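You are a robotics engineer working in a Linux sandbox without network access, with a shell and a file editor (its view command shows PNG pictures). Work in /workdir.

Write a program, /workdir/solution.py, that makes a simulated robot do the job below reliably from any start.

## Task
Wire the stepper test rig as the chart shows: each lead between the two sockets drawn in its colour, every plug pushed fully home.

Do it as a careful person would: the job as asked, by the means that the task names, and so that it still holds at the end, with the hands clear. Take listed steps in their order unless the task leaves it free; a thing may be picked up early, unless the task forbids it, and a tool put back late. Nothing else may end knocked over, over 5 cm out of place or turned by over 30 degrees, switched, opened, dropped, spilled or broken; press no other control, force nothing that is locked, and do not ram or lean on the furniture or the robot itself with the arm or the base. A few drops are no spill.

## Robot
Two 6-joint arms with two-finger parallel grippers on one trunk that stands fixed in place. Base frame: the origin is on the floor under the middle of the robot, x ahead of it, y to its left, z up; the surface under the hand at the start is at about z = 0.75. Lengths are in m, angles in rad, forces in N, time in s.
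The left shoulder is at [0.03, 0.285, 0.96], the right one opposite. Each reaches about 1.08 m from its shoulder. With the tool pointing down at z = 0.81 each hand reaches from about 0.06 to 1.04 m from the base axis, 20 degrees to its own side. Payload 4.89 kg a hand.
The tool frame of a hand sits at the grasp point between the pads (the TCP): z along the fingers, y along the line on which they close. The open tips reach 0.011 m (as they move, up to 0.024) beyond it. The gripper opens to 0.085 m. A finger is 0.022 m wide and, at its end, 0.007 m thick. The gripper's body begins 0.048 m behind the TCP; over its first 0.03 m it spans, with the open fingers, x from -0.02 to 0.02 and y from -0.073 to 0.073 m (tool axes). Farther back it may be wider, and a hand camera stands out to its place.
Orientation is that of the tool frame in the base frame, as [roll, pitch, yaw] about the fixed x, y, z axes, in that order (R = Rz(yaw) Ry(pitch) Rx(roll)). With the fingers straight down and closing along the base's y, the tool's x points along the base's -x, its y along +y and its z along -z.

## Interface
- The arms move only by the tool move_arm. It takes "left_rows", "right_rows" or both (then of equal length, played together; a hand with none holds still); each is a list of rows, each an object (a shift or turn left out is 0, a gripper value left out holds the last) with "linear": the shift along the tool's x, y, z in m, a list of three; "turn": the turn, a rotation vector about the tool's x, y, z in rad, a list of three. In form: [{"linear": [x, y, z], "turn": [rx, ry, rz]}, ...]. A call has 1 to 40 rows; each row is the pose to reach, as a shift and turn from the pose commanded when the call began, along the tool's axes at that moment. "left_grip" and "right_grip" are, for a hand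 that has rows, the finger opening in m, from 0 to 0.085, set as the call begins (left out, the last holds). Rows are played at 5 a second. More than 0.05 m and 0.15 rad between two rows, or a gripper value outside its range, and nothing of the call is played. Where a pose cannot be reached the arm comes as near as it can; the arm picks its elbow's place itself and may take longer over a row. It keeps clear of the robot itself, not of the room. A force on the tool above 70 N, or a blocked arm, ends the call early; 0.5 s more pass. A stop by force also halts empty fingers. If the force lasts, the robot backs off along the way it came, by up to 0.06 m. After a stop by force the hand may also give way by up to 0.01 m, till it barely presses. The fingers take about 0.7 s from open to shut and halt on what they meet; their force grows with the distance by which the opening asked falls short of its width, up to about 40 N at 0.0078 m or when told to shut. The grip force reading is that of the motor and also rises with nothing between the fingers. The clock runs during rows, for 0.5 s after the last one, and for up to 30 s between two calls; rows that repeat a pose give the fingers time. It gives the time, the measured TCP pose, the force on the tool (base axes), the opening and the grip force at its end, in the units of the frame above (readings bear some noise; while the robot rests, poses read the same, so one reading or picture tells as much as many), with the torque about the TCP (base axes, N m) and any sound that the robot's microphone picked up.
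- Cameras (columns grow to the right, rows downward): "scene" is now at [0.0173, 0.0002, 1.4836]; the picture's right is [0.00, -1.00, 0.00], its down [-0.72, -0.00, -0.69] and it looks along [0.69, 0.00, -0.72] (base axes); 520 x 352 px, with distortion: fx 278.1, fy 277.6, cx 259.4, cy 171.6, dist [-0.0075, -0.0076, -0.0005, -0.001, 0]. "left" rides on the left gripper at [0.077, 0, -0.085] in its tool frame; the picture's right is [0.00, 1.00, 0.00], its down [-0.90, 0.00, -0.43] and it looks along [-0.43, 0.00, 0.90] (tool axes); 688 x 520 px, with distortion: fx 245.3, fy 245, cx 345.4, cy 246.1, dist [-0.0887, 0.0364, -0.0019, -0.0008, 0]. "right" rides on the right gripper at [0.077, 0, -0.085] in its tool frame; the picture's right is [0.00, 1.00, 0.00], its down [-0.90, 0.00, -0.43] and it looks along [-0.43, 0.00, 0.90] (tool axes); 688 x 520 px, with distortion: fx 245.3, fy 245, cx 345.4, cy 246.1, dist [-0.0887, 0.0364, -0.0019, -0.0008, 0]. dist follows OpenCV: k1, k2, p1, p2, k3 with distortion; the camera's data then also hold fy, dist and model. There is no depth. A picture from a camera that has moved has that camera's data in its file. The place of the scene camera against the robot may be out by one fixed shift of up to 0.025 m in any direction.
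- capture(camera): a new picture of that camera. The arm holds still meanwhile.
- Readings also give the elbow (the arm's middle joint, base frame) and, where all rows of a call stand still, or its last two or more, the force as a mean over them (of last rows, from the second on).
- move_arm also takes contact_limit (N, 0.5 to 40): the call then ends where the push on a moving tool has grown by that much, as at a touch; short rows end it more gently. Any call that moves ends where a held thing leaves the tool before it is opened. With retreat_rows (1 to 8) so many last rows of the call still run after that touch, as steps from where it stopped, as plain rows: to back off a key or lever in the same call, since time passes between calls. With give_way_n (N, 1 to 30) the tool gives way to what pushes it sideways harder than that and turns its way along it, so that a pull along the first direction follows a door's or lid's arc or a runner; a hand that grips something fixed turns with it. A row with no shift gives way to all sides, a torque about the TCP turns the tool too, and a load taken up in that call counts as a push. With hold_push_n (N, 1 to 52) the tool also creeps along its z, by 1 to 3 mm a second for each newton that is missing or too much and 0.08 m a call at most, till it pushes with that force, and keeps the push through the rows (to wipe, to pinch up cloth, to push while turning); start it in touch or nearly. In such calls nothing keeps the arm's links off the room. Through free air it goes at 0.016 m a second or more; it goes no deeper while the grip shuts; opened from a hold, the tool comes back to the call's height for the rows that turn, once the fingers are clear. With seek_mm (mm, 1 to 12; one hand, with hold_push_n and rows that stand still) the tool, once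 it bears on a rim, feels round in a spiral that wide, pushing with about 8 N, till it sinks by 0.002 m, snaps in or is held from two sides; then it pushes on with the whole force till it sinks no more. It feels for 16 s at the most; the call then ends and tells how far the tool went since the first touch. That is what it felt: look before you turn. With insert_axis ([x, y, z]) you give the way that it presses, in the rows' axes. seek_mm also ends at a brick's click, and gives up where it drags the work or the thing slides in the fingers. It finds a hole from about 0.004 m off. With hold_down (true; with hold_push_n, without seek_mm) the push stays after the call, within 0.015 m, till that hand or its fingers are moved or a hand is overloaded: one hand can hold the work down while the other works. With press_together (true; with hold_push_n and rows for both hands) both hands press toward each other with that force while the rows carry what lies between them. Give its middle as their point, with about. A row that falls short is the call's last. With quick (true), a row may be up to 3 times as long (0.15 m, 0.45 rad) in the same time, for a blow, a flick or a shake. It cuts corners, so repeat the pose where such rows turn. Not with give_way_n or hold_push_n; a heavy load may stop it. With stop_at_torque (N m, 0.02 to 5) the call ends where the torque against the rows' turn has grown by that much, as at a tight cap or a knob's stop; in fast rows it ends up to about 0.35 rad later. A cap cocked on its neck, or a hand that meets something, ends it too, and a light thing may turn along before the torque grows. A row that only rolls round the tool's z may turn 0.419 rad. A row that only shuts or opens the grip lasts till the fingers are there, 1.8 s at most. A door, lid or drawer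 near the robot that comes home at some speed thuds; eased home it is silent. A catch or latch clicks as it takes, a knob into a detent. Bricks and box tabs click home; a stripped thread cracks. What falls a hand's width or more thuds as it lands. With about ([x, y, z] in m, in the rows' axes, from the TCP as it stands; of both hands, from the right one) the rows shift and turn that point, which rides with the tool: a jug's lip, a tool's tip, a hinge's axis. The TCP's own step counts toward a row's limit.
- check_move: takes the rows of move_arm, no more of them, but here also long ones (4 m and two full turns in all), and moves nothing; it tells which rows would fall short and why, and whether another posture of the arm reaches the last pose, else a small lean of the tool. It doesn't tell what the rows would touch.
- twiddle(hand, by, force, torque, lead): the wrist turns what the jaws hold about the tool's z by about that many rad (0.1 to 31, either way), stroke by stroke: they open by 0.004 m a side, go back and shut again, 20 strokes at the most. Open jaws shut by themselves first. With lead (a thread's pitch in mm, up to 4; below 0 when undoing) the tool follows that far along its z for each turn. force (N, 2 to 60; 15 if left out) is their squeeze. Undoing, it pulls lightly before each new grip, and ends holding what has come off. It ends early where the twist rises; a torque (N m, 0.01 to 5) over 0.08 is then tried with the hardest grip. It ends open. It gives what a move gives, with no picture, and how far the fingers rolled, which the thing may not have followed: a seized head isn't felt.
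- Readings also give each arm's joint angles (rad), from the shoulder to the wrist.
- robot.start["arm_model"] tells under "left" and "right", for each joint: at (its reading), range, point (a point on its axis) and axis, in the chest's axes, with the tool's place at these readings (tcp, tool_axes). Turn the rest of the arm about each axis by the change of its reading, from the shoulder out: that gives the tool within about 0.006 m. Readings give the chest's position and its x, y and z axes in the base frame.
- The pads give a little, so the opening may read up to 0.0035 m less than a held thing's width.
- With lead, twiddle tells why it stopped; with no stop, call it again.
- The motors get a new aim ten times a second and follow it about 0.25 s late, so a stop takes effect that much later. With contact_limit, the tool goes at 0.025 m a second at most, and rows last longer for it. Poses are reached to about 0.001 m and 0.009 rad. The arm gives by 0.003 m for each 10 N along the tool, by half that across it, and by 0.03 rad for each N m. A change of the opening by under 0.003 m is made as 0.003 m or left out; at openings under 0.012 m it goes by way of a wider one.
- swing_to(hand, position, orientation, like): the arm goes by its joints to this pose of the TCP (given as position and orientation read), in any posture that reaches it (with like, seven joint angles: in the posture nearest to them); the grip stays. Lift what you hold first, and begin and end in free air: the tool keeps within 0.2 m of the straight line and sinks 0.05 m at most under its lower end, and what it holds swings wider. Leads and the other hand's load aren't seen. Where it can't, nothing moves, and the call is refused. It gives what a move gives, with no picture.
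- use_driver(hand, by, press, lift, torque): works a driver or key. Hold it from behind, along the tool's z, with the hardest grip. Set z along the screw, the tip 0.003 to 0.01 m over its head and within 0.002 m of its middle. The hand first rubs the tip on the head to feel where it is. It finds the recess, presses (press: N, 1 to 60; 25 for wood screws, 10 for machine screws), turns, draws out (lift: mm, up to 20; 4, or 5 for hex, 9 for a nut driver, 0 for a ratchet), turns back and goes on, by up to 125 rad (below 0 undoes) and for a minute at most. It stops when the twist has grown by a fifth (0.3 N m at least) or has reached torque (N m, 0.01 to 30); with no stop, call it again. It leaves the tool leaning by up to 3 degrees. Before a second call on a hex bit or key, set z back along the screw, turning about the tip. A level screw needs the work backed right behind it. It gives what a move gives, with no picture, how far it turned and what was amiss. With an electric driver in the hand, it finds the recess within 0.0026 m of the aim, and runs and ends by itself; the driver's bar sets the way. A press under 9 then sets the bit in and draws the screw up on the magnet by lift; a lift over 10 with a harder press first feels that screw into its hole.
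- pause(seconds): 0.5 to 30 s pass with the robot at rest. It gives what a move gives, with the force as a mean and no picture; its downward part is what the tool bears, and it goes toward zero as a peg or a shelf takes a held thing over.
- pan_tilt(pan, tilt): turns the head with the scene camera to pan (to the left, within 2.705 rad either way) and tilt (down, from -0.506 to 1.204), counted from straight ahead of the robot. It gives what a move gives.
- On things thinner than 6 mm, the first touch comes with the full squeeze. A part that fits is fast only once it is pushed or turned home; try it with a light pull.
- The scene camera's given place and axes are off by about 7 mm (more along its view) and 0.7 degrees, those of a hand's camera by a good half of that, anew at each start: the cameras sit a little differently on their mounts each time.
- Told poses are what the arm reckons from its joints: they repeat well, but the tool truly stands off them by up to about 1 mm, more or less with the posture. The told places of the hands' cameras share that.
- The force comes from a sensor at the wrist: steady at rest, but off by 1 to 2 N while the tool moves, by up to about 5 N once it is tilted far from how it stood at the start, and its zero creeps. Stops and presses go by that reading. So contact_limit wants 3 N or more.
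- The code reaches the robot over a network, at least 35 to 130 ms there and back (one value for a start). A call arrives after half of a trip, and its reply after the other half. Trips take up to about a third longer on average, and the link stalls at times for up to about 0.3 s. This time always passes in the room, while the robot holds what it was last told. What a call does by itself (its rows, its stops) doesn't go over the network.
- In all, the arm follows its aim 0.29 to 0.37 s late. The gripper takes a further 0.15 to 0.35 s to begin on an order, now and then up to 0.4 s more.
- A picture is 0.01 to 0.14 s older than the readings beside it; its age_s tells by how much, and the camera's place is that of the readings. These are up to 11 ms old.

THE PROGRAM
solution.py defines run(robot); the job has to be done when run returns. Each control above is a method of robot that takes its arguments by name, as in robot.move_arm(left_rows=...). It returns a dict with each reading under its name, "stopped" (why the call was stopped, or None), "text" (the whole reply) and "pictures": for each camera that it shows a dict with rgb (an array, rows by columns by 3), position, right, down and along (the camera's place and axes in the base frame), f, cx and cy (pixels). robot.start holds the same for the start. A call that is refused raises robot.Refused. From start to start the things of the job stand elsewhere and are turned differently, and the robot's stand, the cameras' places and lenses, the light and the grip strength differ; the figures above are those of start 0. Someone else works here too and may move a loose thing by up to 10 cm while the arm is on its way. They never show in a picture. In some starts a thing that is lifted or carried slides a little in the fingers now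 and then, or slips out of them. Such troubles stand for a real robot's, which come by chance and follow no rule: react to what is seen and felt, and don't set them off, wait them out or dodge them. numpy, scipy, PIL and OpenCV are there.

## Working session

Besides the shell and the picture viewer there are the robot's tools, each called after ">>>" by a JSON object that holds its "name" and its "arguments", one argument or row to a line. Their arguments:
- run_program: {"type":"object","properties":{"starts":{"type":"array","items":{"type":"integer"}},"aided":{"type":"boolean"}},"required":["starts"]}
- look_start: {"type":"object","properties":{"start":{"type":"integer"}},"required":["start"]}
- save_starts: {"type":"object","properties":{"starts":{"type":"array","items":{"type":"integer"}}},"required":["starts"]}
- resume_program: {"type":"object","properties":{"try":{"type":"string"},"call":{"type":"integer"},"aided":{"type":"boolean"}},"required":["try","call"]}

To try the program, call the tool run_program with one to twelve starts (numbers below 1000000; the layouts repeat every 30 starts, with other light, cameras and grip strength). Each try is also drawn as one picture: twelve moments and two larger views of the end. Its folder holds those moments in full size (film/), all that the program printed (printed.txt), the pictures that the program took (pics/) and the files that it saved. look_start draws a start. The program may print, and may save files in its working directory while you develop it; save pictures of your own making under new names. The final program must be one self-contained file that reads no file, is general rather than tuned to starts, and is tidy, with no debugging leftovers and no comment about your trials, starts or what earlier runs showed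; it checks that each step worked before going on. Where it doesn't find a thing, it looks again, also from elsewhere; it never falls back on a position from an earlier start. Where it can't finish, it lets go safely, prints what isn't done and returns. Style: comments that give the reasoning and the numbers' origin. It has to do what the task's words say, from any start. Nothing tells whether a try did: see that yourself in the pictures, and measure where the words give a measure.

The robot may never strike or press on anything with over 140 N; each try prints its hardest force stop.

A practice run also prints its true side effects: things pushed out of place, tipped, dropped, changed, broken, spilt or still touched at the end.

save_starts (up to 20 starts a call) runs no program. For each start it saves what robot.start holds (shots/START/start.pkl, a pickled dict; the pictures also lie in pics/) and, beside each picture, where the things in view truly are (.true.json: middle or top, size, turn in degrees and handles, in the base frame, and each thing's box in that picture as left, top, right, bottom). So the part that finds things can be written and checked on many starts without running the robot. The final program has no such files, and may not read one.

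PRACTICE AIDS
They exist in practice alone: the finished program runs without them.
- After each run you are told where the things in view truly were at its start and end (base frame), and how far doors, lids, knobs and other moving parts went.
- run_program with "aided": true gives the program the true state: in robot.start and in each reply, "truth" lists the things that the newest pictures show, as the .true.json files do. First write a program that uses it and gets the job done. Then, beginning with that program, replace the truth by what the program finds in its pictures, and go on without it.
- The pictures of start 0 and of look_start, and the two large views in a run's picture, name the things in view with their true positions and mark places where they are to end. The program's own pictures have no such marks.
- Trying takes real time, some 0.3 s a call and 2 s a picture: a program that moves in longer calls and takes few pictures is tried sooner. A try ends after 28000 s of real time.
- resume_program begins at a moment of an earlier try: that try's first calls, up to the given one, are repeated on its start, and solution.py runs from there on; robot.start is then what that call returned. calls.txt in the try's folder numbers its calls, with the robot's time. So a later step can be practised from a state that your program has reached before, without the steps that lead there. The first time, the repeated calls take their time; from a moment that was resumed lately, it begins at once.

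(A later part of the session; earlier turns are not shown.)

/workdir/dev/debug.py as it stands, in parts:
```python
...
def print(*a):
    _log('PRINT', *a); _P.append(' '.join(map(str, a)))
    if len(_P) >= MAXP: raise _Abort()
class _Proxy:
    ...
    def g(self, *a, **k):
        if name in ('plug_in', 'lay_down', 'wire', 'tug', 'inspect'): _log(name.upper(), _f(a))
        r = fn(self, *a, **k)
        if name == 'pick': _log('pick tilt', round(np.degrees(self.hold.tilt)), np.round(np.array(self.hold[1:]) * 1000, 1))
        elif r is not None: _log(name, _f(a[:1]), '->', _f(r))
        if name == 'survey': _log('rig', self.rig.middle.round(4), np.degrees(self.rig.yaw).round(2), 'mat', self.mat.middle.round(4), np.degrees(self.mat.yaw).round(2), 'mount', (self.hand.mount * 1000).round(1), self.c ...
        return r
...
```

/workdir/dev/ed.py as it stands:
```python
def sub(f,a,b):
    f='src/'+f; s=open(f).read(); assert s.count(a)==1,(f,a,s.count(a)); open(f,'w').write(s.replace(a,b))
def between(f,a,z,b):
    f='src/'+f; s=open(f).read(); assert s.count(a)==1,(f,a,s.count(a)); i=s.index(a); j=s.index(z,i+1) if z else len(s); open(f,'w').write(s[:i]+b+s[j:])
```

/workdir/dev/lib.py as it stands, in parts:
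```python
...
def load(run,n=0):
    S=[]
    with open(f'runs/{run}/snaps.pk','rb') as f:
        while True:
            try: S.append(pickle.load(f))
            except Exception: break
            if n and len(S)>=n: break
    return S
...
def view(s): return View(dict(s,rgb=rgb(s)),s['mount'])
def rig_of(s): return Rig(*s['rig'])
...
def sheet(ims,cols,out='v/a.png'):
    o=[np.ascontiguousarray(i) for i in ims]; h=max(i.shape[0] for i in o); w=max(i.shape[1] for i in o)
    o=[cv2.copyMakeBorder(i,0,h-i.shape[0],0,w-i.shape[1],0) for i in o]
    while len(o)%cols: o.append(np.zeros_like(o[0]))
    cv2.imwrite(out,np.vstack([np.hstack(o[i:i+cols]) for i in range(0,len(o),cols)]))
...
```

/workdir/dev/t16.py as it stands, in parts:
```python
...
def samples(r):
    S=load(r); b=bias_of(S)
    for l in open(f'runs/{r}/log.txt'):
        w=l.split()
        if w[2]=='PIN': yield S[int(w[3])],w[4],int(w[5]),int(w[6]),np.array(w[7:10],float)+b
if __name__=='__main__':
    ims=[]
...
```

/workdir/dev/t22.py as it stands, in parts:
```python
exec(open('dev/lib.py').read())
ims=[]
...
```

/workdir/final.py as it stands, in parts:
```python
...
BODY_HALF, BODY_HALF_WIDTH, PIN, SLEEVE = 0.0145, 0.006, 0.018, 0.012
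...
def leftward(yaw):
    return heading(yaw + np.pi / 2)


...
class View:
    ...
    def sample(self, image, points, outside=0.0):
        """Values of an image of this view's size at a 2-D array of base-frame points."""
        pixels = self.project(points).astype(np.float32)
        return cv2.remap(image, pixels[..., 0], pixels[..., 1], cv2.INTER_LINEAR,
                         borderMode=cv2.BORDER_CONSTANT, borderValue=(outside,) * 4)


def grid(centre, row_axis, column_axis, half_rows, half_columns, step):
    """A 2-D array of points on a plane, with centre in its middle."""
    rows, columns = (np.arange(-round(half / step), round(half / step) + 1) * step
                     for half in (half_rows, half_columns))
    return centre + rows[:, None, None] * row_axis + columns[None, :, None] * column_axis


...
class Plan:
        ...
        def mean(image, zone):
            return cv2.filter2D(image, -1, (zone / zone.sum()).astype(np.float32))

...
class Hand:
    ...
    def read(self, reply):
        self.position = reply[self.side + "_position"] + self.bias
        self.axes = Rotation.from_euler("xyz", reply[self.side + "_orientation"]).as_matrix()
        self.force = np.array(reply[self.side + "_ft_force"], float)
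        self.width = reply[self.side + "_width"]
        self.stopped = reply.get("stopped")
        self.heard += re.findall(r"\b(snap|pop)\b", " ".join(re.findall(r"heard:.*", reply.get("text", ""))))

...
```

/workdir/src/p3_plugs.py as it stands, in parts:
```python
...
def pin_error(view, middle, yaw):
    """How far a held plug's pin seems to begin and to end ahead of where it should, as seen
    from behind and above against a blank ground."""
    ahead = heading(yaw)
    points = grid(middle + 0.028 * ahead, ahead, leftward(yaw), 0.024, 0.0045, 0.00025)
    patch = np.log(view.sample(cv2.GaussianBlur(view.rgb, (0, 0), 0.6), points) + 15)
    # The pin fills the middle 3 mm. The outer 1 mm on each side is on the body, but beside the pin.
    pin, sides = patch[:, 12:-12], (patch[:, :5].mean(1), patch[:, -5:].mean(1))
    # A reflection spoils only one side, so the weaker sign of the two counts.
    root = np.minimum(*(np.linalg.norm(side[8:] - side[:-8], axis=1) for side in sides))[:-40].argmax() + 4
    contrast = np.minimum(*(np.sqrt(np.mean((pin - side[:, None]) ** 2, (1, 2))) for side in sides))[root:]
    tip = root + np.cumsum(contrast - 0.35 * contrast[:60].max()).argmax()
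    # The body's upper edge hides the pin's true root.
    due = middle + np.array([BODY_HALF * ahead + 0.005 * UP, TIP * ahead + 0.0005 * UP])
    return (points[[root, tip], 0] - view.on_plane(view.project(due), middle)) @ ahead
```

>>> {"name": "run_program", "arguments": {
  "starts": [81,83,85,86,87,88,89,67,69,70,76,41],
  "aided": true
}}

```text
start 81: the program ran to its end; ended at 937 s after 642 calls; force stops 0; side effects: none; picture: runs/018_start81/film.png
truly, at the start (base frame, m): test lead middle [0.427, -0.002, 0.759]; banana plug middle [0.549, 0.019, 0.762], turned -90.0 degrees; banana plug middle [0.55, -0.023, 0.762], turned -90.0 degrees; test lead middle [0.427, -0.17, 0.759]; banana plug middle [0.55, -0.149, 0.762], turned -90.0 degrees; banana plug middle [0.55, -0.191, 0.762], turned -90.0 degrees; test lead middle [0.428, -0.338, 0.759]; banana plug middle [0.55, -0.317, 0.762], turned -90.0 degrees; banana plug middle [0.55, -0.359, 0.762], turned -90.0 degrees; test lead middle [0.427, -0.422, 0.759]; banana plug middle [0.55, -0.401, 0.762], turned -90.0 degrees; banana plug middle [0.55, -0.443, 0.762], turned -90.0 degrees; test lead middle [0.427, 0.082, 0.759]; banana plug middle [0.549, 0.103, 0.762], turned -90.0 degrees; banana plug middle [0.549, 0.061, 0.762], turned -90.0 degrees; test lead middle [0.428, -0.086, 0.759]
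truly, at the end (base frame, m): test lead middle [0.529, -0.005, 0.785]; banana plug middle [0.631, 0.121, 0.8], turned -91.0 degrees; banana plug middle [0.624, -0.134, 0.8], turned -92.0 degrees; test lead middle [0.51, 0.052, 0.778]; banana plug middle [0.63, 0.083, 0.8], turned -91.0 degrees; banana plug middle [0.628, 0.006, 0.8], turned -92.0 degrees; test lead middle [0.507, -0.058, 0.78]; banana plug middle [0.627, -0.032, 0.8], turned -91.0 degrees; banana plug middle [0.625, -0.099, 0.8], turned -91.0 degrees; test lead middle [0.508, -0.253, 0.781]; banana plug middle [0.623, -0.171, 0.8], turned -91.0 degrees; banana plug middle [0.619, -0.339, 0.8], turned -91.0 degrees; test lead middle [0.511, -0.306, 0.784]; banana plug middle [0.622, -0.207, 0.8], turned -91.0 degrees; banana plug middle [0.617, -0.411, 0.8], turned -91.0 degrees; test lead middle [0.504, -0.302, 0.779]
home 14 prints 1 All seven leads are home.

start 83: the program ran to its end; ended at 993 s after 694 calls; force stops 0; side effects: none; picture: runs/018_start83/film.png
truly, at the start (base frame, m): test lead middle [0.477, 0.048, 0.759]; banana plug middle [0.599, 0.069, 0.762], turned -90.0 degrees; banana plug middle [0.599, 0.027, 0.762], turned -90.0 degrees; test lead middle [0.477, -0.12, 0.759]; banana plug middle [0.6, -0.099, 0.762], turned -90.0 degrees; banana plug middle [0.6, -0.141, 0.762], turned -90.0 degrees; test lead middle [0.478, -0.288, 0.759]; banana plug middle [0.6, -0.267, 0.762], turned -90.0 degrees; banana plug middle [0.6, -0.309, 0.762], turned -90.0 degrees; test lead middle [0.477, -0.372, 0.759]; banana plug middle [0.6, -0.351, 0.762], turned -90.0 degrees; banana plug middle [0.6, -0.393, 0.762], turned -90.0 degrees; test lead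 middle [0.477, 0.132, 0.759]; banana plug middle [0.599, 0.153, 0.762], turned -90.0 degrees; banana plug middle [0.599, 0.111, 0.762], turned -90.0 degrees; test lead middle [0.477, -0.036, 0.759]
truly, at the end (base frame, m): test lead middle [0.554, 0.0, 0.785]; banana plug middle [0.654, 0.128, 0.8], turned -90.0 degrees; banana plug middle [0.652, -0.127, 0.8], turned -91.0 degrees; test lead middle [0.534, 0.054, 0.778]; banana plug middle [0.653, 0.09, 0.8], turned -90.0 degrees; banana plug middle [0.653, 0.013, 0.8], turned -90.0 degrees; test lead middle [0.533, -0.054, 0.78]; banana plug middle [0.653, -0.025, 0.8], turned -90.0 degrees; banana plug middle [0.652, -0.092, 0.8], turned -90.0 degrees; test lead middle [0.537, -0.249, 0.78]; banana plug middle [0.651, -0.164, 0.8], turned -90.0 degrees; banana plug middle [0.65, -0.332, 0.8], turned -90.0 degrees; test lead middle [0.541, -0.301, 0.784]; banana plug middle [0.651, -0.2, 0.8], turned -90.0 degrees; banana plug middle [0.65, -0.403, 0.8], turned -91.0 degrees; test lead middle [0.535, -0.298, 0.778]
home 14 prints 4 While wiring the black lead: the black plug is not where it seemed to be.

start 85: the program ran to its end; ended at 924 s after 629 calls; force stops 0; side effects: none; picture: runs/018_start85/film.png
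truly, at the start (base frame, m): test lead middle [0.377, -0.002, 0.759]; banana plug middle [0.499, 0.019, 0.762], turned -90.0 degrees; banana plug middle [0.5, -0.023, 0.762], turned -90.0 degrees; test lead middle [0.377, -0.17, 0.759]; banana plug middle [0.5, -0.149, 0.762], turned -90.0 degrees; banana plug middle [0.5, -0.191, 0.762], turned -90.0 degrees; test lead middle [0.378, -0.338, 0.759]; banana plug middle [0.5, -0.317, 0.762], turned -90.0 degrees; banana plug middle [0.5, -0.359, 0.762], turned -90.0 degrees; test lead middle [0.377, -0.422, 0.759]; banana plug middle [0.5, -0.401, 0.762], turned -90.0 degrees; banana plug middle [0.5, -0.443, 0.762], turned -90.0 degrees; test lead middle [0.377, 0.082, 0.759]; banana plug middle [0.499, 0.103, 0.762], turned -90.0 degrees; banana plug middle [0.499, 0.061, 0.762], turned -90.0 degrees; test lead middle [0.378, -0.086, 0.759]
truly, at the end (base frame, m): test lead middle [0.481, -0.006, 0.785]; banana plug middle [0.574, 0.124, 0.8], turned -87.0 degrees; banana plug middle [0.585, -0.131, 0.8], turned -88.0 degrees; test lead middle [0.459, 0.041, 0.778]; banana plug middle [0.576, 0.087, 0.8], turned -88.0 degrees; banana plug middle [0.579, 0.01, 0.8], turned -88.0 degrees; test lead middle [0.463, -0.062, 0.78]; banana plug middle [0.581, -0.028, 0.8], turned -88.0 degrees; banana plug middle [0.584, -0.095, 0.8], turned -87.0 degrees; test lead middle [0.477, -0.255, 0.78]; banana plug middle [0.587, -0.167, 0.8], turned -87.0 degrees; banana plug middle [0.594, -0.335, 0.8], turned -88.0 degrees; test lead middle [0.484, -0.309, 0.784]; banana plug middle [0.589, -0.203, 0.8], turned -87.0 degrees; banana plug middle [0.597, -0.407, 0.8], turned -88.0 degrees; test lead middle [0.477,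 -0.308, 0.778]
home 14 prints 1 All seven leads are home.

start 86: the program ran to its end; ended at 982 s after 668 calls; force stops 0; side effects: none; picture: runs/018_start86/film.png
truly, at the start (base frame, m): test lead middle [0.477, 0.098, 0.759]; banana plug middle [0.599, 0.119, 0.762], turned -90.0 degrees; banana plug middle [0.599, 0.077, 0.762], turned -90.0 degrees; test lead middle [0.477, -0.07, 0.759]; banana plug middle [0.6, -0.049, 0.762], turned -90.0 degrees; banana plug middle [0.6, -0.091, 0.762], turned -90.0 degrees; test lead middle [0.478, -0.238, 0.759]; banana plug middle [0.6, -0.217, 0.762], turned -90.0 degrees; banana plug middle [0.6, -0.259, 0.762], turned -90.0 degrees; test lead middle [0.477, -0.322, 0.759]; banana plug middle [0.6, -0.301, 0.762], turned -90.0 degrees; banana plug middle [0.6, -0.343, 0.762], turned -90.0 degrees; test lead middle [0.477, 0.182, 0.759]; banana plug middle [0.599, 0.203, 0.762], turned -90.0 degrees; banana plug middle [0.599, 0.161, 0.762], turned -90.0 degrees; test lead middle [0.477, 0.014, 0.759]
truly, at the end (base frame, m): test lead middle [0.604, 0.048, 0.785]; banana plug middle [0.702, 0.175, 0.8], turned -90.0 degrees; banana plug middle [0.703, -0.081, 0.8], turned -90.0 degrees; test lead middle [0.583, 0.097, 0.778]; banana plug middle [0.702, 0.137, 0.8], turned -90.0 degrees; banana plug middle [0.702, 0.06, 0.8], turned -90.0 degrees; test lead middle [0.584, -0.006, 0.78]; banana plug middle [0.703, 0.022, 0.8], turned -90.0 degrees; banana plug middle [0.703, -0.045, 0.8], turned -90.0 degrees; test lead middle [0.59, -0.203, 0.782]; banana plug middle [0.703, -0.117, 0.8], turned -90.0 degrees; banana plug middle [0.704, -0.285, 0.8], turned -90.0 degrees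; test lead middle [0.594, -0.254, 0.785]; banana plug middle [0.704, -0.153, 0.8], turned -90.0 degrees; banana plug middle [0.705, -0.357, 0.8], turned -90.0 degrees; test lead middle [0.588, -0.252, 0.779]
home 14 prints 1 All seven leads are home.

start 87: the program ran to its end; ended at 1065 s after 720 calls; force stops 0; side effects: none; picture: runs/018_start87/film.png
truly, at the start (base frame, m): test lead middle [0.427, 0.048, 0.759]; banana plug middle [0.549, 0.069, 0.762], turned -90.0 degrees; banana plug middle [0.549, 0.027, 0.762], turned -90.0 degrees; test lead middle [0.427, -0.12, 0.759]; banana plug middle [0.55, -0.099, 0.762], turned -90.0 degrees; banana plug middle [0.55, -0.141, 0.762], turned -90.0 degrees; test lead middle [0.428, -0.288, 0.759]; banana plug middle [0.55, -0.267, 0.762], turned -90.0 degrees; banana plug middle [0.55, -0.309, 0.762], turned -90.0 degrees; test lead middle [0.427, -0.372, 0.759]; banana plug middle [0.55, -0.351, 0.762], turned -90.0 degrees; banana plug middle [0.55, -0.393, 0.762], turned -90.0 degrees; test lead middle [0.427, 0.132, 0.759]; banana plug middle [0.549, 0.153, 0.762], turned -90.0 degrees; banana plug middle [0.549, 0.111, 0.762], turned -90.0 degrees; test lead middle [0.427, -0.036, 0.759]
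truly, at the end (base frame, m): test lead middle [0.533, -0.007, 0.785]; banana plug middle [0.628, 0.122, 0.8], turned -88.0 degrees; banana plug middle [0.634, -0.134, 0.8], turned -89.0 degrees; test lead middle [0.511, 0.042, 0.778]; banana plug middle [0.629, 0.084, 0.8], turned -89.0 degrees; banana plug middle [0.631, 0.007, 0.8], turned -89.0 degrees; test lead middle [0.514, -0.062, 0.78]; banana plug middle [0.632, -0.031, 0.8], turned -89.0 degrees; banana plug middle [0.634, -0.098, 0.8], turned -89.0 degrees; test lead middle [0.524, -0.256, 0.78]; banana plug middle [0.635, -0.17, 0.8], turned -88.0 degrees; banana plug middle [0.64, -0.338, 0.8], turned -89.0 degrees; test lead middle [0.529, -0.308, 0.784]; banana plug middle [0.636, -0.206, 0.8], turned -88.0 degrees; banana plug middle [0.641, -0.41, 0.8], turned -89.0 degrees; test lead middle [0.524, -0.303, 0.779]
home 14 prints 2 While wiring the yellow lead: the plug did not go into MOTOR 2.

start 88: the program ran to its end; ended at 1078 s after 681 calls; force stops 0; side effects: none; picture: runs/018_start88/film.png
truly, at the start (base frame, m): test lead middle [0.527, -0.052, 0.759]; banana plug middle [0.649, -0.031, 0.762], turned -90.0 degrees; banana plug middle [0.649, -0.073, 0.762], turned -90.0 degrees; test lead middle [0.527, -0.22, 0.759]; banana plug middle [0.65, -0.199, 0.762], turned -90.0 degrees; banana plug middle [0.65, -0.241, 0.762], turned -90.0 degrees; test lead middle [0.527, -0.388, 0.759]; banana plug middle [0.65, -0.367, 0.762], turned -90.0 degrees; banana plug middle [0.65, -0.409, 0.762], turned -90.0 degrees; test lead middle [0.527, -0.472, 0.759]; banana plug middle [0.649, -0.451, 0.762], turned -90.0 degrees; banana plug middle [0.65,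 -0.493, 0.762], turned -90.0 degrees; test lead middle [0.527, 0.032, 0.759]; banana plug middle [0.649, 0.053, 0.762], turned -90.0 degrees; banana plug middle [0.649, 0.011, 0.762], turned -90.0 degrees; test lead middle [0.527, -0.136, 0.759]
truly, at the end (base frame, m): test lead middle [0.625, -0.111, 0.785]; banana plug middle [0.719, 0.019, 0.8], turned -88.0 degrees; banana plug middle [0.728, -0.236, 0.8], turned -88.0 degrees; test lead middle [0.603, -0.062, 0.778]; banana plug middle [0.72, -0.018, 0.8], turned -88.0 degrees; banana plug middle [0.723, -0.095, 0.8], turned -88.0 degrees; test lead middle [0.606, -0.166, 0.78]; banana plug middle [0.724, -0.133, 0.8], turned -88.0 degrees; banana plug middle [0.727, -0.2, 0.8], turned -88.0 degrees; test lead middle [0.619, -0.359, 0.78]; banana plug middle [0.729, -0.272, 0.8], turned -88.0 degrees; banana plug middle [0.735, -0.44, 0.8], turned -88.0 degrees; test lead middle [0.625, -0.412, 0.784]; banana plug middle [0.73, -0.308, 0.8], turned -88.0 degrees; banana plug middle [0.738, -0.512, 0.8], turned -88.0 degrees; test lead middle [0.618, -0.411, 0.779]
home 14 prints 1 All seven leads are home.

start 89: the program ran to its end; ended at 1300 s after 896 calls; force stops 0; side effects: none; picture: runs/018_start89/film.png
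truly, at the start (base frame, m): test lead middle [0.427, -0.002, 0.759]; banana plug middle [0.549, 0.019, 0.762], turned -90.0 degrees; banana plug middle [0.549, -0.023, 0.762], turned -90.0 degrees; test lead middle [0.427, -0.17, 0.759]; banana plug middle [0.55, -0.149, 0.762], turned -90.0 degrees; banana plug middle [0.55, -0.191, 0.762], turned -90.0 degrees; test lead middle [0.427, -0.338, 0.759]; banana plug middle [0.55, -0.317, 0.762], turned -90.0 degrees; banana plug middle [0.55, -0.359, 0.762], turned -90.0 degrees; test lead middle [0.427, -0.422, 0.759]; banana plug middle [0.549, -0.401, 0.762], turned -90.0 degrees; banana plug middle [0.55, -0.443, 0.762], turned -90.0 degrees; test lead middle [0.427, 0.082, 0.759]; banana plug middle [0.549, 0.103, 0.762], turned -90.0 degrees; banana plug middle [0.549, 0.061, 0.762], turned -90.0 degrees; test lead middle [0.427, -0.086, 0.759]
truly, at the end (base frame, m): test lead middle [0.536, -0.035, 0.785]; banana plug middle [0.643, 0.086, 0.8], turned -93.0 degrees; banana plug middle [0.626, -0.169, 0.8], turned -94.0 degrees; test lead middle [0.519, 0.017, 0.778]; banana plug middle [0.64, 0.048, 0.8], turned -94.0 degrees; banana plug middle [0.635, -0.029, 0.8], turned -94.0 degrees; test lead middle [0.512, -0.09, 0.78]; banana plug middle [0.633, -0.067, 0.8], turned -94.0 degrees; banana plug middle [0.629, -0.133, 0.8], turned -94.0 degrees; test lead middle [0.515, -0.302, 0.779]; banana plug middle [0.624, -0.205, 0.8], turned -94.0 degrees; banana plug middle [0.613, -0.373, 0.8], turned -94.0 degrees; test lead middle [0.51, -0.333, 0.788]; banana plug middle [0.622, -0.241, 0.8], turned -94.0 degrees; banana plug middle [0.608, -0.445, 0.8], turned -93.0 degrees; test lead middle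 [0.513, -0.348, 0.788]
home 14 prints 11 While wiring the green lead: the plug is not in the fingers.

start 67: the program ran to its end; ended at 1018 s after 652 calls; force stops 0; side effects: none; picture: runs/018_start67/film.png
truly, at the start (base frame, m): test lead middle [0.427, -0.002, 0.759]; banana plug middle [0.549, 0.019, 0.762], turned -90.0 degrees; banana plug middle [0.549, -0.023, 0.762], turned -90.0 degrees; test lead middle [0.427, -0.17, 0.759]; banana plug middle [0.55, -0.149, 0.762], turned -90.0 degrees; banana plug middle [0.55, -0.191, 0.762], turned -90.0 degrees; test lead middle [0.427, -0.338, 0.759]; banana plug middle [0.55, -0.317, 0.762], turned -90.0 degrees; banana plug middle [0.55, -0.359, 0.762], turned -90.0 degrees; test lead middle [0.427, -0.422, 0.759]; banana plug middle [0.549, -0.401, 0.762], turned -90.0 degrees; banana plug middle [0.55, -0.443, 0.762], turned -90.0 degrees; test lead middle [0.427, 0.082, 0.759]; banana plug middle [0.549, 0.103, 0.762], turned -90.0 degrees; banana plug middle [0.549, 0.061, 0.762], turned -90.0 degrees; test lead middle [0.427, -0.086, 0.759]
truly, at the end (base frame, m): test lead middle [0.521, -0.001, 0.784]; banana plug middle [0.623, 0.125, 0.8], turned -91.0 degrees; banana plug middle [0.615, -0.13, 0.8], turned -92.0 degrees; test lead middle [0.503, 0.06, 0.778]; banana plug middle [0.622, 0.087, 0.8], turned -92.0 degrees; banana plug middle [0.619, 0.011, 0.8], turned -92.0 degrees; test lead middle [0.498, -0.055, 0.779]; banana plug middle [0.618, -0.027, 0.8], turned -92.0 degrees; banana plug middle [0.617, -0.094, 0.8], turned -92.0 degrees; test lead middle [0.499, -0.249, 0.78]; banana plug middle [0.615, -0.166, 0.8], turned -92.0 degrees; banana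 plug middle [0.61, -0.334, 0.8], turned -92.0 degrees; test lead middle [0.501, -0.302, 0.784]; banana plug middle [0.613, -0.202, 0.8], turned -92.0 degrees; banana plug middle [0.608, -0.406, 0.8], turned -91.0 degrees; test lead middle [0.495, -0.302, 0.779]
home 14 prints 2 While wiring the red lead: the plug did not go into AMMETER IN.

start 69: the program ran to its end; ended at 949 s after 619 calls; force stops 0; side effects: none; picture: runs/018_start69/film.png
truly, at the start (base frame, m): test lead middle [0.427, -0.052, 0.759]; banana plug middle [0.55, -0.031, 0.762], turned -90.0 degrees; banana plug middle [0.55, -0.073, 0.762], turned -90.0 degrees; test lead middle [0.428, -0.22, 0.759]; banana plug middle [0.55, -0.199, 0.762], turned -90.0 degrees; banana plug middle [0.55, -0.241, 0.762], turned -90.0 degrees; test lead middle [0.428, -0.388, 0.759]; banana plug middle [0.55, -0.367, 0.762], turned -90.0 degrees; banana plug middle [0.55, -0.409, 0.762], turned -90.0 degrees; test lead middle [0.427, -0.472, 0.759]; banana plug middle [0.55, -0.451, 0.762], turned -90.0 degrees; banana plug middle [0.55, -0.493, 0.762], turned -90.0 degrees; test lead middle [0.427, 0.032, 0.759]; banana plug middle [0.549, 0.053, 0.762], turned -90.0 degrees; banana plug middle [0.549, 0.011, 0.762], turned -90.0 degrees; test lead middle [0.428, -0.136, 0.759]
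truly, at the end (base frame, m): test lead middle [0.512, -0.079, 0.785]; banana plug middle [0.608, 0.049, 0.8], turned -89.0 degrees; banana plug middle [0.612, -0.207, 0.8], turned -89.0 degrees; test lead middle [0.491, -0.03, 0.778]; banana plug middle [0.609, 0.011, 0.8], turned -89.0 degrees; banana plug middle [0.61, -0.066, 0.8], turned -89.0 degrees; test lead middle [0.492, -0.134, 0.78]; banana plug middle [0.611, -0.104, 0.8], turned -89.0 degrees; banana plug middle [0.612, -0.171, 0.8], turned -89.0 degrees; test lead middle [0.501, -0.328, 0.78]; banana plug middle [0.613, -0.243, 0.8], turned -89.0 degrees; banana plug middle [0.615, -0.411, 0.8], turned -89.0 degrees; test lead middle [0.505, -0.381, 0.784]; banana plug middle [0.613, -0.279, 0.8], turned -89.0 degrees; banana plug middle [0.616, -0.483, 0.8], turned -89.0 degrees; test lead middle [0.499, -0.378, 0.778]
home 14 prints 1 All seven leads are home.

start 70: the program ran to its end; ended at 968 s after 622 calls; force stops 0; side effects: none; picture: runs/018_start70/film.png
truly, at the start (base frame, m): test lead middle [0.522, -0.098, 0.759]; banana plug middle [0.645, -0.08, 0.762], turned -91.0 degrees; banana plug middle [0.644, -0.122, 0.762], turned -91.0 degrees; test lead middle [0.519, -0.266, 0.759]; banana plug middle [0.641, -0.248, 0.762], turned -91.0 degrees; banana plug middle [0.64, -0.29, 0.762], turned -91.0 degrees; test lead middle [0.515, -0.434, 0.759]; banana plug middle [0.638, -0.416, 0.762], turned -91.0 degrees; banana plug middle [0.637, -0.458, 0.762], turned -91.0 degrees; test lead middle [0.513, -0.518, 0.759]; banana plug middle [0.636, -0.499, 0.762], turned -91.0 degrees; banana plug middle [0.635, -0.542, 0.762], turned -91.0 degrees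; test lead middle [0.524, -0.014, 0.759]; banana plug middle [0.646, 0.004, 0.762], turned -91.0 degrees; banana plug middle [0.646, -0.038, 0.762], turned -91.0 degrees; test lead middle [0.52, -0.182, 0.759]
truly, at the end (base frame, m): test lead middle [0.64, -0.108, 0.785]; banana plug middle [0.746, 0.014, 0.8], turned -93.0 degrees; banana plug middle [0.731, -0.241, 0.8], turned -94.0 degrees; test lead middle [0.623, -0.052, 0.778]; banana plug middle [0.744, -0.024, 0.8], turned -93.0 degrees; banana plug middle [0.74, -0.1, 0.8], turned -93.0 degrees; test lead middle [0.616, -0.167, 0.781]; banana plug middle [0.737, -0.138, 0.8], turned -93.0 degrees; banana plug middle [0.733, -0.205, 0.8], turned -93.0 degrees; test lead middle [0.611, -0.355, 0.781]; banana plug middle [0.729, -0.277, 0.8], turned -93.0 degrees; banana plug middle [0.719, -0.445, 0.8], turned -93.0 degrees; test lead middle [0.612, -0.409, 0.784]; banana plug middle [0.727, -0.313, 0.8], turned -93.0 degrees; banana plug middle [0.715, -0.517, 0.8], turned -93.0 degrees; test lead middle [0.606, -0.404, 0.779]
home 14 prints 2 While wiring the orange lead: the plug did not go into AMMETER OUT.

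start 76: the program ran to its end; ended at 990 s after 675 calls; force stops 0; side effects: none; picture: runs/018_start76/film.png
truly, at the start (base frame, m): test lead middle [0.511, 0.05, 0.759]; banana plug middle [0.633, 0.072, 0.762], turned -90.0 degrees; banana plug middle [0.633, 0.03, 0.762], turned -90.0 degrees; test lead middle [0.512, -0.118, 0.759]; banana plug middle [0.634, -0.096, 0.762], turned -90.0 degrees; banana plug middle [0.634, -0.138, 0.762], turned -90.0 degrees; test lead middle [0.514, -0.286, 0.759]; banana plug middle [0.635, -0.264, 0.762], turned -90.0 degrees; banana plug middle [0.636, -0.306, 0.762], turned -90.0 degrees; test lead middle [0.514, -0.37, 0.759]; banana plug middle [0.636, -0.348, 0.762], turned -90.0 degrees; banana plug middle [0.636, -0.39, 0.762], turned -90.0 degrees; test lead middle [0.51, 0.134, 0.759]; banana plug middle [0.632, 0.156, 0.762], turned -90.0 degrees; banana plug middle [0.632, 0.114, 0.762], turned -90.0 degrees; test lead middle [0.512, -0.034, 0.759]
truly, at the end (base frame, m): test lead middle [0.622, 0.01, 0.785]; banana plug middle [0.725, 0.134, 0.8], turned -92.0 degrees; banana plug middle [0.717, -0.121, 0.8], turned -92.0 degrees; test lead middle [0.604, 0.061, 0.778]; banana plug middle [0.724, 0.097, 0.8], turned -92.0 degrees; banana plug middle [0.721, 0.02, 0.8], turned -92.0 degrees; test lead middle [0.6, -0.044, 0.78]; banana plug middle [0.72, -0.018, 0.8], turned -92.0 degrees; banana plug middle [0.718, -0.085, 0.8], turned -92.0 degrees; test lead middle [0.6, -0.239, 0.78]; banana plug middle [0.716, -0.157, 0.8], turned -92.0 degrees; banana plug middle [0.711, -0.325, 0.8], turned -92.0 degrees; test lead middle [0.602, -0.292, 0.784]; banana plug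 middle [0.715, -0.193, 0.8], turned -92.0 degrees; banana plug middle [0.708, -0.397, 0.8], turned -92.0 degrees; test lead middle [0.595, -0.291, 0.779]
home 14 prints 2 While wiring the orange lead: something lies under the fingers.

start 41: the program ran to its end; ended at 1074 s after 720 calls; force stops 0; side effects: none; picture: runs/018_start41/film.png
truly, at the start (base frame, m): test lead middle [0.527, 0.048, 0.759]; banana plug middle [0.649, 0.069, 0.762], turned -90.0 degrees; banana plug middle [0.649, 0.027, 0.762], turned -90.0 degrees; test lead middle [0.527, -0.12, 0.759]; banana plug middle [0.65, -0.099, 0.762], turned -90.0 degrees; banana plug middle [0.65, -0.141, 0.762], turned -90.0 degrees; test lead middle [0.527, -0.288, 0.759]; banana plug middle [0.65, -0.267, 0.762], turned -90.0 degrees; banana plug middle [0.65, -0.309, 0.762], turned -90.0 degrees; test lead middle [0.527, -0.372, 0.759]; banana plug middle [0.649, -0.351, 0.762], turned -90.0 degrees; banana plug middle [0.65, -0.393, 0.762], turned -90.0 degrees; test lead middle [0.527, 0.132, 0.759]; banana plug middle [0.649, 0.153, 0.762], turned -90.0 degrees; banana plug middle [0.649, 0.111, 0.762], turned -90.0 degrees; test lead middle [0.527, -0.036, 0.759]
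truly, at the end (base frame, m): test lead middle [0.632, -0.02, 0.783]; banana plug middle [0.724, 0.112, 0.8], turned -87.0 degrees; banana plug middle [0.736, -0.144, 0.8], turned -87.0 degrees; test lead middle [0.612, 0.037, 0.777]; banana plug middle [0.726, 0.074, 0.8], turned -87.0 degrees; banana plug middle [0.729, -0.003, 0.8], turned -87.0 degrees; test lead middle [0.614, -0.073, 0.779]; banana plug middle [0.731, -0.041, 0.8], turned -87.0 degrees; banana plug middle [0.734, -0.108, 0.8], turned -87.0 degrees; test lead middle [0.629, -0.268, 0.78]; banana plug middle [0.738, -0.18, 0.8], turned -87.0 degrees; banana plug middle [0.746, -0.348, 0.8], turned -87.0 degrees; test lead middle [0.635, -0.321, 0.784]; banana plug middle [0.74, -0.216, 0.8], turned -87.0 degrees; banana plug middle [0.749, -0.419, 0.8], turned -87.0 degrees; test lead middle [0.629, -0.319, 0.778]
home 14 prints 4 While wiring the red lead: the plug did not go into SUPPLY +.
```

```bash
cd /workdir; cp -r src src_v3; grep PRINT runs/018_*/log.txt | grep -v "All seven" | sed 's/runs.018_start//; s/.log.txt//; s/PRINT While wiring the//' ; cat > dev/ins4.py <<'E'
import re,sys,glob
import numpy as np
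plain=[]
for r in sys.argv[1:]:
    L=open(f'{r}/log.txt').read().split('\n'); n=0; out=[]; pl=[]
    for i,l in enumerate(L):
        if 'PLUG_IN' not in l: continue
        n+=1; seq=[]; u0=None; pins=[]; last=None
        for m in L[i+1:]:
            if "0.026" in m or 'PRINT' in m or 'LAY_DOWN' in m: break
            if ' PIN ' in m:
                p=list(map(float,re.search(r'tip (\S+) len (\S+)',m).groups())); pins.append(p); seq.append('<%s t%.1f l%.1f>'%(m.split()[3],*p)); continue
            if '  . move' not in m: continue
            u,d,z=map(float,re.search(r'u(-?[\d.]+) d(-?[\d.]+) z([\d.]+)',m).groups()); g=re.search(r' g(\d+)',m).group(1); w=re.search(r' w([\d.]+)',m).group(1)
            k='S' if 'seek' in m else 'p' if 'contact' in m and d<45 else 'G' if "gri': 0.0}" in m else None
            if k=='G': seq.append('G' if float(w)>5 else 'LOST')
            elif k: seq.append(k+('%.0f'%(39.5-d))+('(%+.1f,%+.1f)'%(u-last[0],z-last[1]) if k=='S' else '')+('!' if 'snap' in m else ''))
            last=u,z
        if len([s for s in seq if s[0]!='<'])>2 or not any('!' in s for s in seq) or any(abs(t)>4 or abs(l)>3 for t,l in pins): out.append(f'\n    [{n}] '+' '.join(seq))
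        else: pl+=pins
    pl=np.array(pl or [[0,0]]); plain+=list(pl)
    print(r[14:],'g'+g,n,'tip %.1f±%.1f len %.1f±%.1f'%(pl[:,0].mean(),pl[:,0].std(),pl[:,1].mean(),pl[:,1].std()),' '.join(out))
print(np.percentile(plain,[1,5,50,95,99],axis=0).T)
E
python3 dev/ins4.py runs/018_*
```

```text
41:c109 t159  red lead: the plug did not go into SUPPLY +.
41:c375 t572  black lead: the plug did not go into SUPPLY -.
41:c399 t605  black lead: the plug did not go into SUPPLY -.
67:c138 t215  red lead: the plug did not go into AMMETER IN.
70:c364 t575  orange lead: the plug did not go into AMMETER OUT.
76:c401 t601  orange lead: something lies under the fingers.
83:c179 t269  black lead: the black plug is not where it seemed to be.
83:c406 t599  yellow lead: the plug did not go into MOTOR 2.
83:c449 t658  yellow lead: the plug did not go into MOTOR 2.
87:c325 t497  yellow lead: the plug did not go into MOTOR 2.
89:c576 t855  green lead: the plug is not in the fingers.
89:c592 t876  green lead: the green cord is not in the fingers.
89:c598 t884  green lead: the green plug is not where it seemed to be.
89:c615 t907  green lead: the green plug is not where it seemed to be.
89:c655 t962  green lead: the green plug is not where it seemed to be.
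89:c661 t969  green lead: the green plug is not where it seemed to be.
89:c695 t1015  green lead: the green plug is not where it seemed to be.
89:c701 t1022  green lead: the green plug is not where it seemed to be.
89:c761 t1112  green lead: a cord is caught beside the plug.
89:c770 t1123  green lead: a cord is caught beside the plug.
41 g27 17 tip 0.2±1.5 len -0.6±1.1 
    [1] <24 t18.7 l19.4> p0 <25 t18.6 l19.8> 
    [3] <31 t18.6 l18.8> p9 p16! 
    [8] <70 t18.6 l21.5> p2 <71 t18.6 l20.5> 
    [9] <74 t18.6 l21.2> p3 <75 t18.7 l21.7> 
    [10] <78 t18.6 l21.4> p11 p18! 
    [15] <97 t18.6 l18.9> p10 p17! 
    [17] <113 t5.9 l7.3> p10 p16!
67 g29 15 tip -0.4±0.9 len -0.6±0.5 
    [2] <29 t5.4 l5.4> p1 <30 t4.9 l5.4> 
    [9] <67 t18.6 l20.8> p10 p17 G p16! 
    [12] <84 t-3.4 l-4.1> p10 p17! 
    [13] <87 t-2.9 l-1.3> p2 <88 t-3.1 l-1.2> S14(+0.8,+1.9) G p19! 
    [15] <100 t-5.1 l-4.1> p10 p18!
69 g32 14 tip -1.3±1.1 len -1.8±0.6 
    [1] <26 t18.7 l17.9> p10 p12 G p16! 
    [3] <46 t-3.6 l-4.0> p10 p18! 
    [5] <56 t-4.1 l-4.1> p9 p18! 
    [7] <62 t18.7 l19.8> p11 p18! 
    [11] <80 t-3.6 l-3.9> p10 p17!
70 g33 15 tip -0.9±1.7 len -0.7±1.4 
    [1] <24 t18.6 l19.3> p10 p16! 
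    [3] <42 t18.6 l18.3> p11 p19! 
    [4] <45 t-1.4 l-1.1> p3 <46 t-0.9 l-0.4> S14(-0.4,+1.5) G p19! 
    [9] <67 t8.4 l13.0> p2 <68 t10.1 l14.0> 
    [11] <74 t1.6 l0.1> p-0 <75 t2.2 l0.4> S12(-0.9,-2.4) G p18!
76 g30 14 tip -0.5±1.5 len -0.8±1.1 
    [1] <30 t1.0 l0.7> p3 <31 t1.5 l0.4> S13(-0.8,+0.8) G p18! 
    [7] <67 t-0.8 l1.2> p2 <68 t-0.6 l1.2> S13(-0.5,+0.1) G p20!
81 g34 14 tip -1.9±1.0 len -0.7±1.0 
    [1] <26 t-0.9 l1.8> p1 <27 t-1.6 l1.4> S12(-1.0,+2.3) G p17! 
    [4] <50 t-1.3 l-0.1> p3 <51 t-1.3 l-0.4> S14(+0.8,+1.4) G p19! 
    [14] <99 t18.6 l21.6> p11 p18!
83 g31 16 tip -1.4±1.1 len -0.8±0.6 
    [1] <30 t18.6 l20.1> p9 p17! 
    [3] <36 t18.6 l21.6> p10 p18! 
    [5] <56 t18.6 l18.4> p10 p17! 
    [9] <76 t18.6 l19.8> p2 <77 t18.6 l19.0> 
    [11] <83 t18.6 l18.7> p1 <84 t18.6 l18.9> 
    [12] <87 t18.6 l18.6> p10 p13 G p17! 
    [14] <93 t18.6 l18.7> p9 p16! 
    [15] <104 t18.6 l19.2> p9 p16! 
    [16] <107 t-2.9 l-1.1> p2 <108 t-2.2 l-0.7> S12(+0.5,+1.3) G p18!
85 g23 14 tip -0.7±0.7 len -0.5±1.2 
    [1] <24 t18.7 l19.7> p9 p17! 
    [7] <60 t18.7 l20.0> p10 p11 G p18! 
    [12] <83 t4.5 l6.4> p11 p18! 
    [14] <95 t-0.8 l0.0> p4 <96 t-1.1 l-0.7> S14(+0.7,+1.5) G p19!
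86 g27 14 tip -0.7±1.4 len -0.8±1.4 
    [4] <51 t-2.6 l-3.2> p10 p18! 
    [7] <66 t-1.3 l-0.1> p2 <67 t-0.8 l0.2> S13(-1.2,-0.9) G p18! 
    [13] <101 t-1.8 l-3.6> p9 p17! 
    [14] <104 t4.5 l4.3> p10 p18!
87 g37 15 tip 0.2±1.1 len 0.2±0.8 
    [5] <62 t13.4 l9.4> p2 <63 t18.6 l14.9> 
    [6] <66 t-2.6 l-1.1> p4 <67 t-2.1 l-1.4> S15(+0.8,+1.6) G p20! 
    [7] <70 t-0.6 l-0.4> p1 <71 t-1.4 l-1.8> S10(+0.5,+2.3) G p14 G p19! 
    [8] <74 t18.6 l20.3> p10 p18! 
    [15] <111 t18.6 l19.2> p10 p17!
88 g25 14 tip -0.1±1.1 len -0.7±1.1 
    [7] <70 t6.2 l5.5> p4 <71 t0.9 l0.5> S13(-1.1,+0.1) G p19!
89 g29 15 tip -1.3±1.2 len -1.1±0.8 
    [6] <59 t-0.2 l0.1> p11 p12 G p18! 
    [7] <62 t-3.5 l-0.3> p3 <63 t-0.3 l2.4> S13(-1.0,+0.3) G p19! 
    [8] <66 t-2.3 l-0.3> p4 <67 t-2.0 l0.7> S14(+0.4,-0.3) G p18! 
    [9] <74 t1.0 l-0.5> p9 p14 G p14! 
    [11] <84 t-5.1 l-5.1> p10 p17! 
    [12] <87 t-0.5 l-1.7> p1 <88 t-3.3 l-3.2> S11(-0.2,+0.0) G p18! 
    [14] <100 t2.7 l3.4> p2 <101 t3.0 l3.1> S8(+1.3,-2.9) p10 LOST 
    [15] <161 t-6.8 l-2.1> p10 p20!
[[-3.428 -2.81  -0.6    1.5    2.928]
 [-2.9   -2.7   -0.7    1.1    1.864]]
```

```bash
cd /workdir; cat > dev/t23.py <<'E'
exec(open('dev/lib.py').read())
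def pins(r):
    S=load(r)
    for l in open(f'runs/{r}/log.txt'):
        w=l.split()
        if w[2]=='PIN': yield int(w[3]),S[int(w[3])],np.array(w[7:10],float)
if __name__=='__main__':
    ims=[]
    for a in sys.argv[1:]:
        r,ids=a.split(':'); ids=set(map(int,ids.split(',')))
        for i,s,m in pins('018_start'+r):
            if i not in ids: continue
            rig=rig_of(s); v=view(s)
            t=np.arange(65,5,-0.5)/1000; y=np.arange(8,-8.1,-0.25)/1000
            im=v.sample(v.rgb,m+t[:,None,None]*rig.inward+y[None,:,None]*rig.left)[:,:,::-1]
            im=cv2.resize(np.clip(im*1.3,0,255).astype(np.uint8),None,fx=1.5,fy=1.85); im[int(63*1.85),:12]=(0,0,255); im[int(26*1.85),:12]=(0,255,0)
            cv2.putText(im,f'{r}:{i}',(2,14),0,0.5,(0,255,255),1); ims.append(im)
    sheet(ims,14)
E
python3 dev/t23.py 41:24,31,70,74,97,113 67:29,67,84,100 69:26,46,62 70:24,67,68 83:30,76,83 85:24,83 87:62,63 88:70 89:84,100,161 86:104
```

```text
(no output)
```

View /workdir/v/a.png

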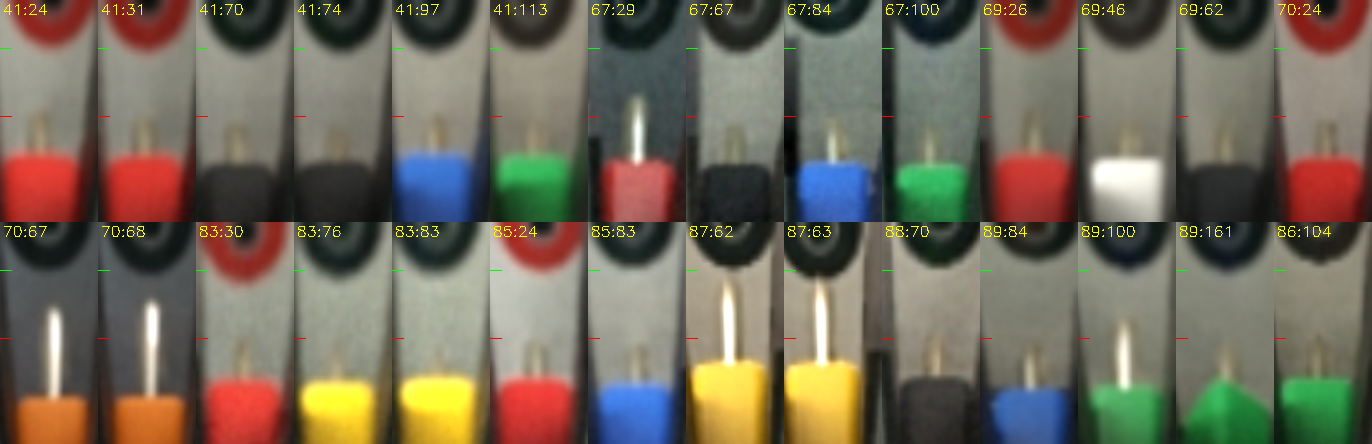

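```bash
cd /workdir; cat > /tmp/e.py <<'E'
exec(open('dev/ed.py').read())
sub('p3_plugs.py','grid(middle + 0.028 * ahead, ahead, leftward(yaw), 0.024, 0.0045, 0.00025)','grid(middle + 0.028 * ahead, ahead, leftward(yaw), 0.018, 0.0045, 0.00025)')
sub('p3_plugs.py','''    tip = root + np.cumsum(contrast - 0.35 * contrast[:60].max()).argmax()
''','''    # Noise and shade make a contrast of up to 0.1; a pin that is fainter than that seems short.
    tip = root + np.cumsum(contrast - max(0.35 * contrast[:60].max(), 0.1)).argmax()
''')
E
python3 /tmp/e.py; cat > dev/t24.py <<'E'
__name__='x'; exec(open('dev/t23.py').read())
import os
if not os.path.exists('/tmp/pins.pk'):
    pickle.dump([(r[14:],i,s,m) for r in sorted(glob.glob('runs/018_*')) for i,s,m in pins(r[5:])],open('/tmp/pins.pk','wb'))
o=[(r,i,*(pin_error(view(s),m,rig_of(s).yaw)*1000)) for r,i,s,m in pickle.load(open('/tmp/pins.pk','rb'))]
a=np.array([x[2:] for x in o]); print(len(a),'root',np.percentile(a[:,0],[0,1,5,50,95,99,100]),'len',np.percentile(a[:,1]-a[:,0],[5,25,50,75,90]))
for x in sorted(o,key=lambda x:x[2]-x[3])[:16]: print('%s:%d root %.1f tip %.1f len %.1f'%(*x,x[3]-x[2]))
print([('%s:%d %.1f'%x[:3]) for x in sorted(o,key=lambda x:-abs(x[2]))[:8]])
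E
python3 dev/t24.py; grep -n "c57[0-9] \|c5[89][0-9] " runs/018_start89/log.txt | head -1; sed -n '/^c560 /,$p' runs/018_start89/log.txt | grep -v "  \. " | cut -c1-150 | head -120 | awk '{printf "%s | ", $0} NR%3==0{print ""}' | sed 's/ t[0-9]* / /g; s/While wiring the green lead//g'
```

```text
202 root [-4.62 -4.3  -2.77 -0.22  1.78  2.55  3.98] len [-11.24  -8.38  -1.6   -0.37   0.31]
70:68 root -3.9 tip 10.1 len 14.0
70:67 root -4.6 tip 8.4 len 13.0
87:62 root 4.0 tip 12.6 len 8.7
87:63 root 3.7 tip 12.1 len 8.4
67:30 root -0.5 tip 4.9 len 5.4
67:29 root 0.0 tip 5.4 len 5.4
89:100 root -0.7 tip 2.7 len 3.4
89:101 root -0.1 tip 3.0 len 3.1
85:63 root -2.0 tip -0.1 len 1.9
87:30 root -0.3 tip 1.1 len 1.4
76:71 root -0.7 tip 0.4 len 1.1
88:74 root -1.3 tip -0.3 len 1.0
87:77 root -1.5 tip -0.6 len 0.9
89:67 root -2.7 tip -2.0 len 0.7
85:70 root -0.3 tip 0.4 len 0.7
81:64 root -1.8 tip -1.1 len 0.7
['89:161 -4.6', '70:67 -4.6', '81:67 -4.3', '87:62 4.0', '70:68 -3.9', '87:63 3.7', '89:62 -3.1', '83:36 -3.0']
747:c570 t836   . move 4  u-246.6 d39.6 z821.9 F [ 0.4  0.4 -1.2] w12.1 g29 
c564   pic 100 | c564 PIN 100 x 0 0 0.5471471744734115 -0.4411496472394663 0.80085 root -0.7 tip 2.7 len 3.4 | c566 ENTER | 
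c569   pic 101 | c569 PIN 101 x 0 0 0.5472471744734115 -0.4410496472394663 0.80045 root -0.1 tip 3.0 len 3.1 | c576 PRINT : the plug is not in the fingers. | 
c580   pic 102 | c582   pic 103 | c584   pic 104 | 
c586   pic 105 | c586 loose_plugs (green) -> () | c586 next_move (green) -> (green,None,None,[u-43 d14 z798]) | 
c586 TUG (green,Plan,[u-247 d31 z762],[u-247 d31 z762],[u-247 d198 z762]) | c588   pic 106 | c592 PRINT : the green cord is not in the fingers. | 
c596   pic 107 | c596 loose_plugs (green) -> (Plug([u-147 d178 z762],146deg,0.45)) | c596 next_move (green) -> (green,Plug([u-147 d178 z762],146deg,0.45),[u-127 d215 z762],[u-43 d14 z798]) | 
c598   pic 108 | c598 PRINT : the green plug is not where it seemed to be. | c602   pic 109 | 
c602 loose_plugs (green) -> (Plug([u-147 d177 z762],146deg,0.45)) | c602 next_move (green) -> (green,Plug([u-147 d177 z762],146deg,0.45),[u-127 d215 z762],[u-43 d14 z798]) | c602 TUG (green,Plan,[u-147 d177 z762],[u-164 d149 z762],[u-127 d215 z762]) | 
c604   pic 110 | c613   pic 111 | c613 loose_plugs (green) -> (Plug([u-153 d167 z762],-39deg,0.45)) | 
c613 next_move (green) -> (green,Plug([u-153 d167 z762],-39deg,0.45),12,[u-43 d14 z798]) | c615   pic 112 | c615 PRINT : the green plug is not where it seemed to be. | 
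c619   pic 113 | c621   pic 114 | c623   pic 115 | 
c625   pic 116 | c625 loose_plugs (green) -> () | c625 next_move (green) -> (green,None,None,[u-43 d14 z798]) | 
c625 TUG (green,Plan,[u-214 d40 z762],[u-214 d40 z762],[u-244 d198 z762]) | c627   pic 117 | c636   pic 118 | 
c638   pic 119 | c640   pic 120 | c642   pic 121 | 
c642 loose_plugs (green) -> () | c642 next_move (green) -> (green,None,None,[u-43 d14 z798]) | c642 TUG (green,Plan,[u-209 d40 z762],[u-209 d40 z762],[u-249 d198 z762]) | 
c644   pic 122 | c653   pic 123 | c653 loose_plugs (green) -> (Plug([u-153 d172 z762],-44deg,0.46)) | 
c653 next_move (green) -> (green,Plug([u-153 d172 z762],-44deg,0.46),12,[u-43 d14 z798]) | c655   pic 124 | c655 PRINT : the green plug is not where it seemed to be. | 
c659   pic 125 | c659 loose_plugs (green) -> (Plug([u-153 d172 z762],-45deg,0.47)) | c659 next_move (green) -> (green,Plug([u-153 d172 z762],-45deg,0.47),12,[u-43 d14 z798]) | 
c661   pic 126 | c661 PRINT : the green plug is not where it seemed to be. | c665   pic 127 | 
c665 loose_plugs (green) -> (Plug([u-153 d172 z762],-44deg,0.47)) | c665 next_move (green) -> (green,Plug([u-153 d172 z762],-44deg,0.47),12,[u-43 d14 z798]) | c665 TUG (green,Plan,[u-153 d172 z762],[u-132 d197 z762],[u-143 d225 z762]) | 
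c667   pic 128 | c676   pic 129 | c678   pic 130 | 
c680   pic 131 | c682   pic 132 | c682 loose_plugs (green) -> () | 
c682 next_move (green) -> (green,None,None,[u-43 d14 z798]) | c682 TUG (green,Plan,[u-204 d38 z762],[u-204 d38 z762],[u-244 d198 z762]) | c684   pic 133 | 
c693   pic 134 | c693 loose_plugs (green) -> (Plug([u-151 d175 z762],-58deg,0.46)) | c693 next_move (green) -> (green,Plug([u-151 d175 z762],-58deg,0.46),12,[u-43 d14 z798]) | 
c695   pic 135 | c695 PRINT : the green plug is not where it seemed to be. | c699   pic 136 | 
c699 loose_plugs (green) -> (Plug([u-151 d174 z762],-57deg,0.47)) | c699 next_move (green) -> (green,Plug([u-151 d174 z762],-57deg,0.47),12,[u-43 d14 z798]) | c701   pic 137 | 
c701 PRINT : the green plug is not where it seemed to be. | c703 WIRE (red) | c703 WIRE (white) | 
c703 WIRE (yellow) | c703 WIRE (black) | c703 WIRE (orange) | 
c703 WIRE (blue) | c703 WIRE (green) | c705   pic 138 | 
c707   pic 139 | c709   pic 140 | c711   pic 141 | 
c711 loose_plugs (green) -> () | c711 next_move (green) -> (green,None,None,[u-43 d14 z798]) | c711 TUG (green,Plan,[u-183 d42 z762],[u-183 d42 z762],[u-163 d213 z762]) | 
c713   pic 142 | c722   pic 143 | c724   pic 144 | 
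c726   pic 145 | c728   pic 146 | c728 loose_plugs (green) -> () | 
c728 next_move (green) -> (green,None,None,[u-43 d14 z798]) | c728 TUG (green,Plan,[u-167 d45 z762],[u-167 d45 z762],[u-167 d213 z762]) | c730   pic 147 | 
c739   pic 148 | c741   pic 149 | c743   pic 150 | 
c745   pic 151 | c745 loose_plugs (green) -> () | c745 next_move (green) -> (green,None,None,[u-43 d14 z798]) | 
c745 TUG (green,Plan,[u-157 d39 z762],[u-157 d39 z762],[u-167 d213 z762]) | c747   pic 152 | c756   pic 153 | 
c756 loose_plugs (green) -> (Plug([u-178 d200 z762],3deg,0.86)) | c756 next_move (green) -> (green,Plug([u-178 d200 z762],3deg,0.86),12,[u-43 d14 z798]) | c758   pic 154 | 
c761 PRINT : a cord is caught beside the plug. | c765   pic 155 | c765 loose_plugs (green) -> (Plug([u-177 d200 z762],-0deg,0.87)) | 
c765 next_move (green) -> (green,Plug([u-177 d200 z762],-0deg,0.87),12,[u-43 d14 z798]) | c767   pic 156 | c770 PRINT : a cord is caught beside the plug. | 
```

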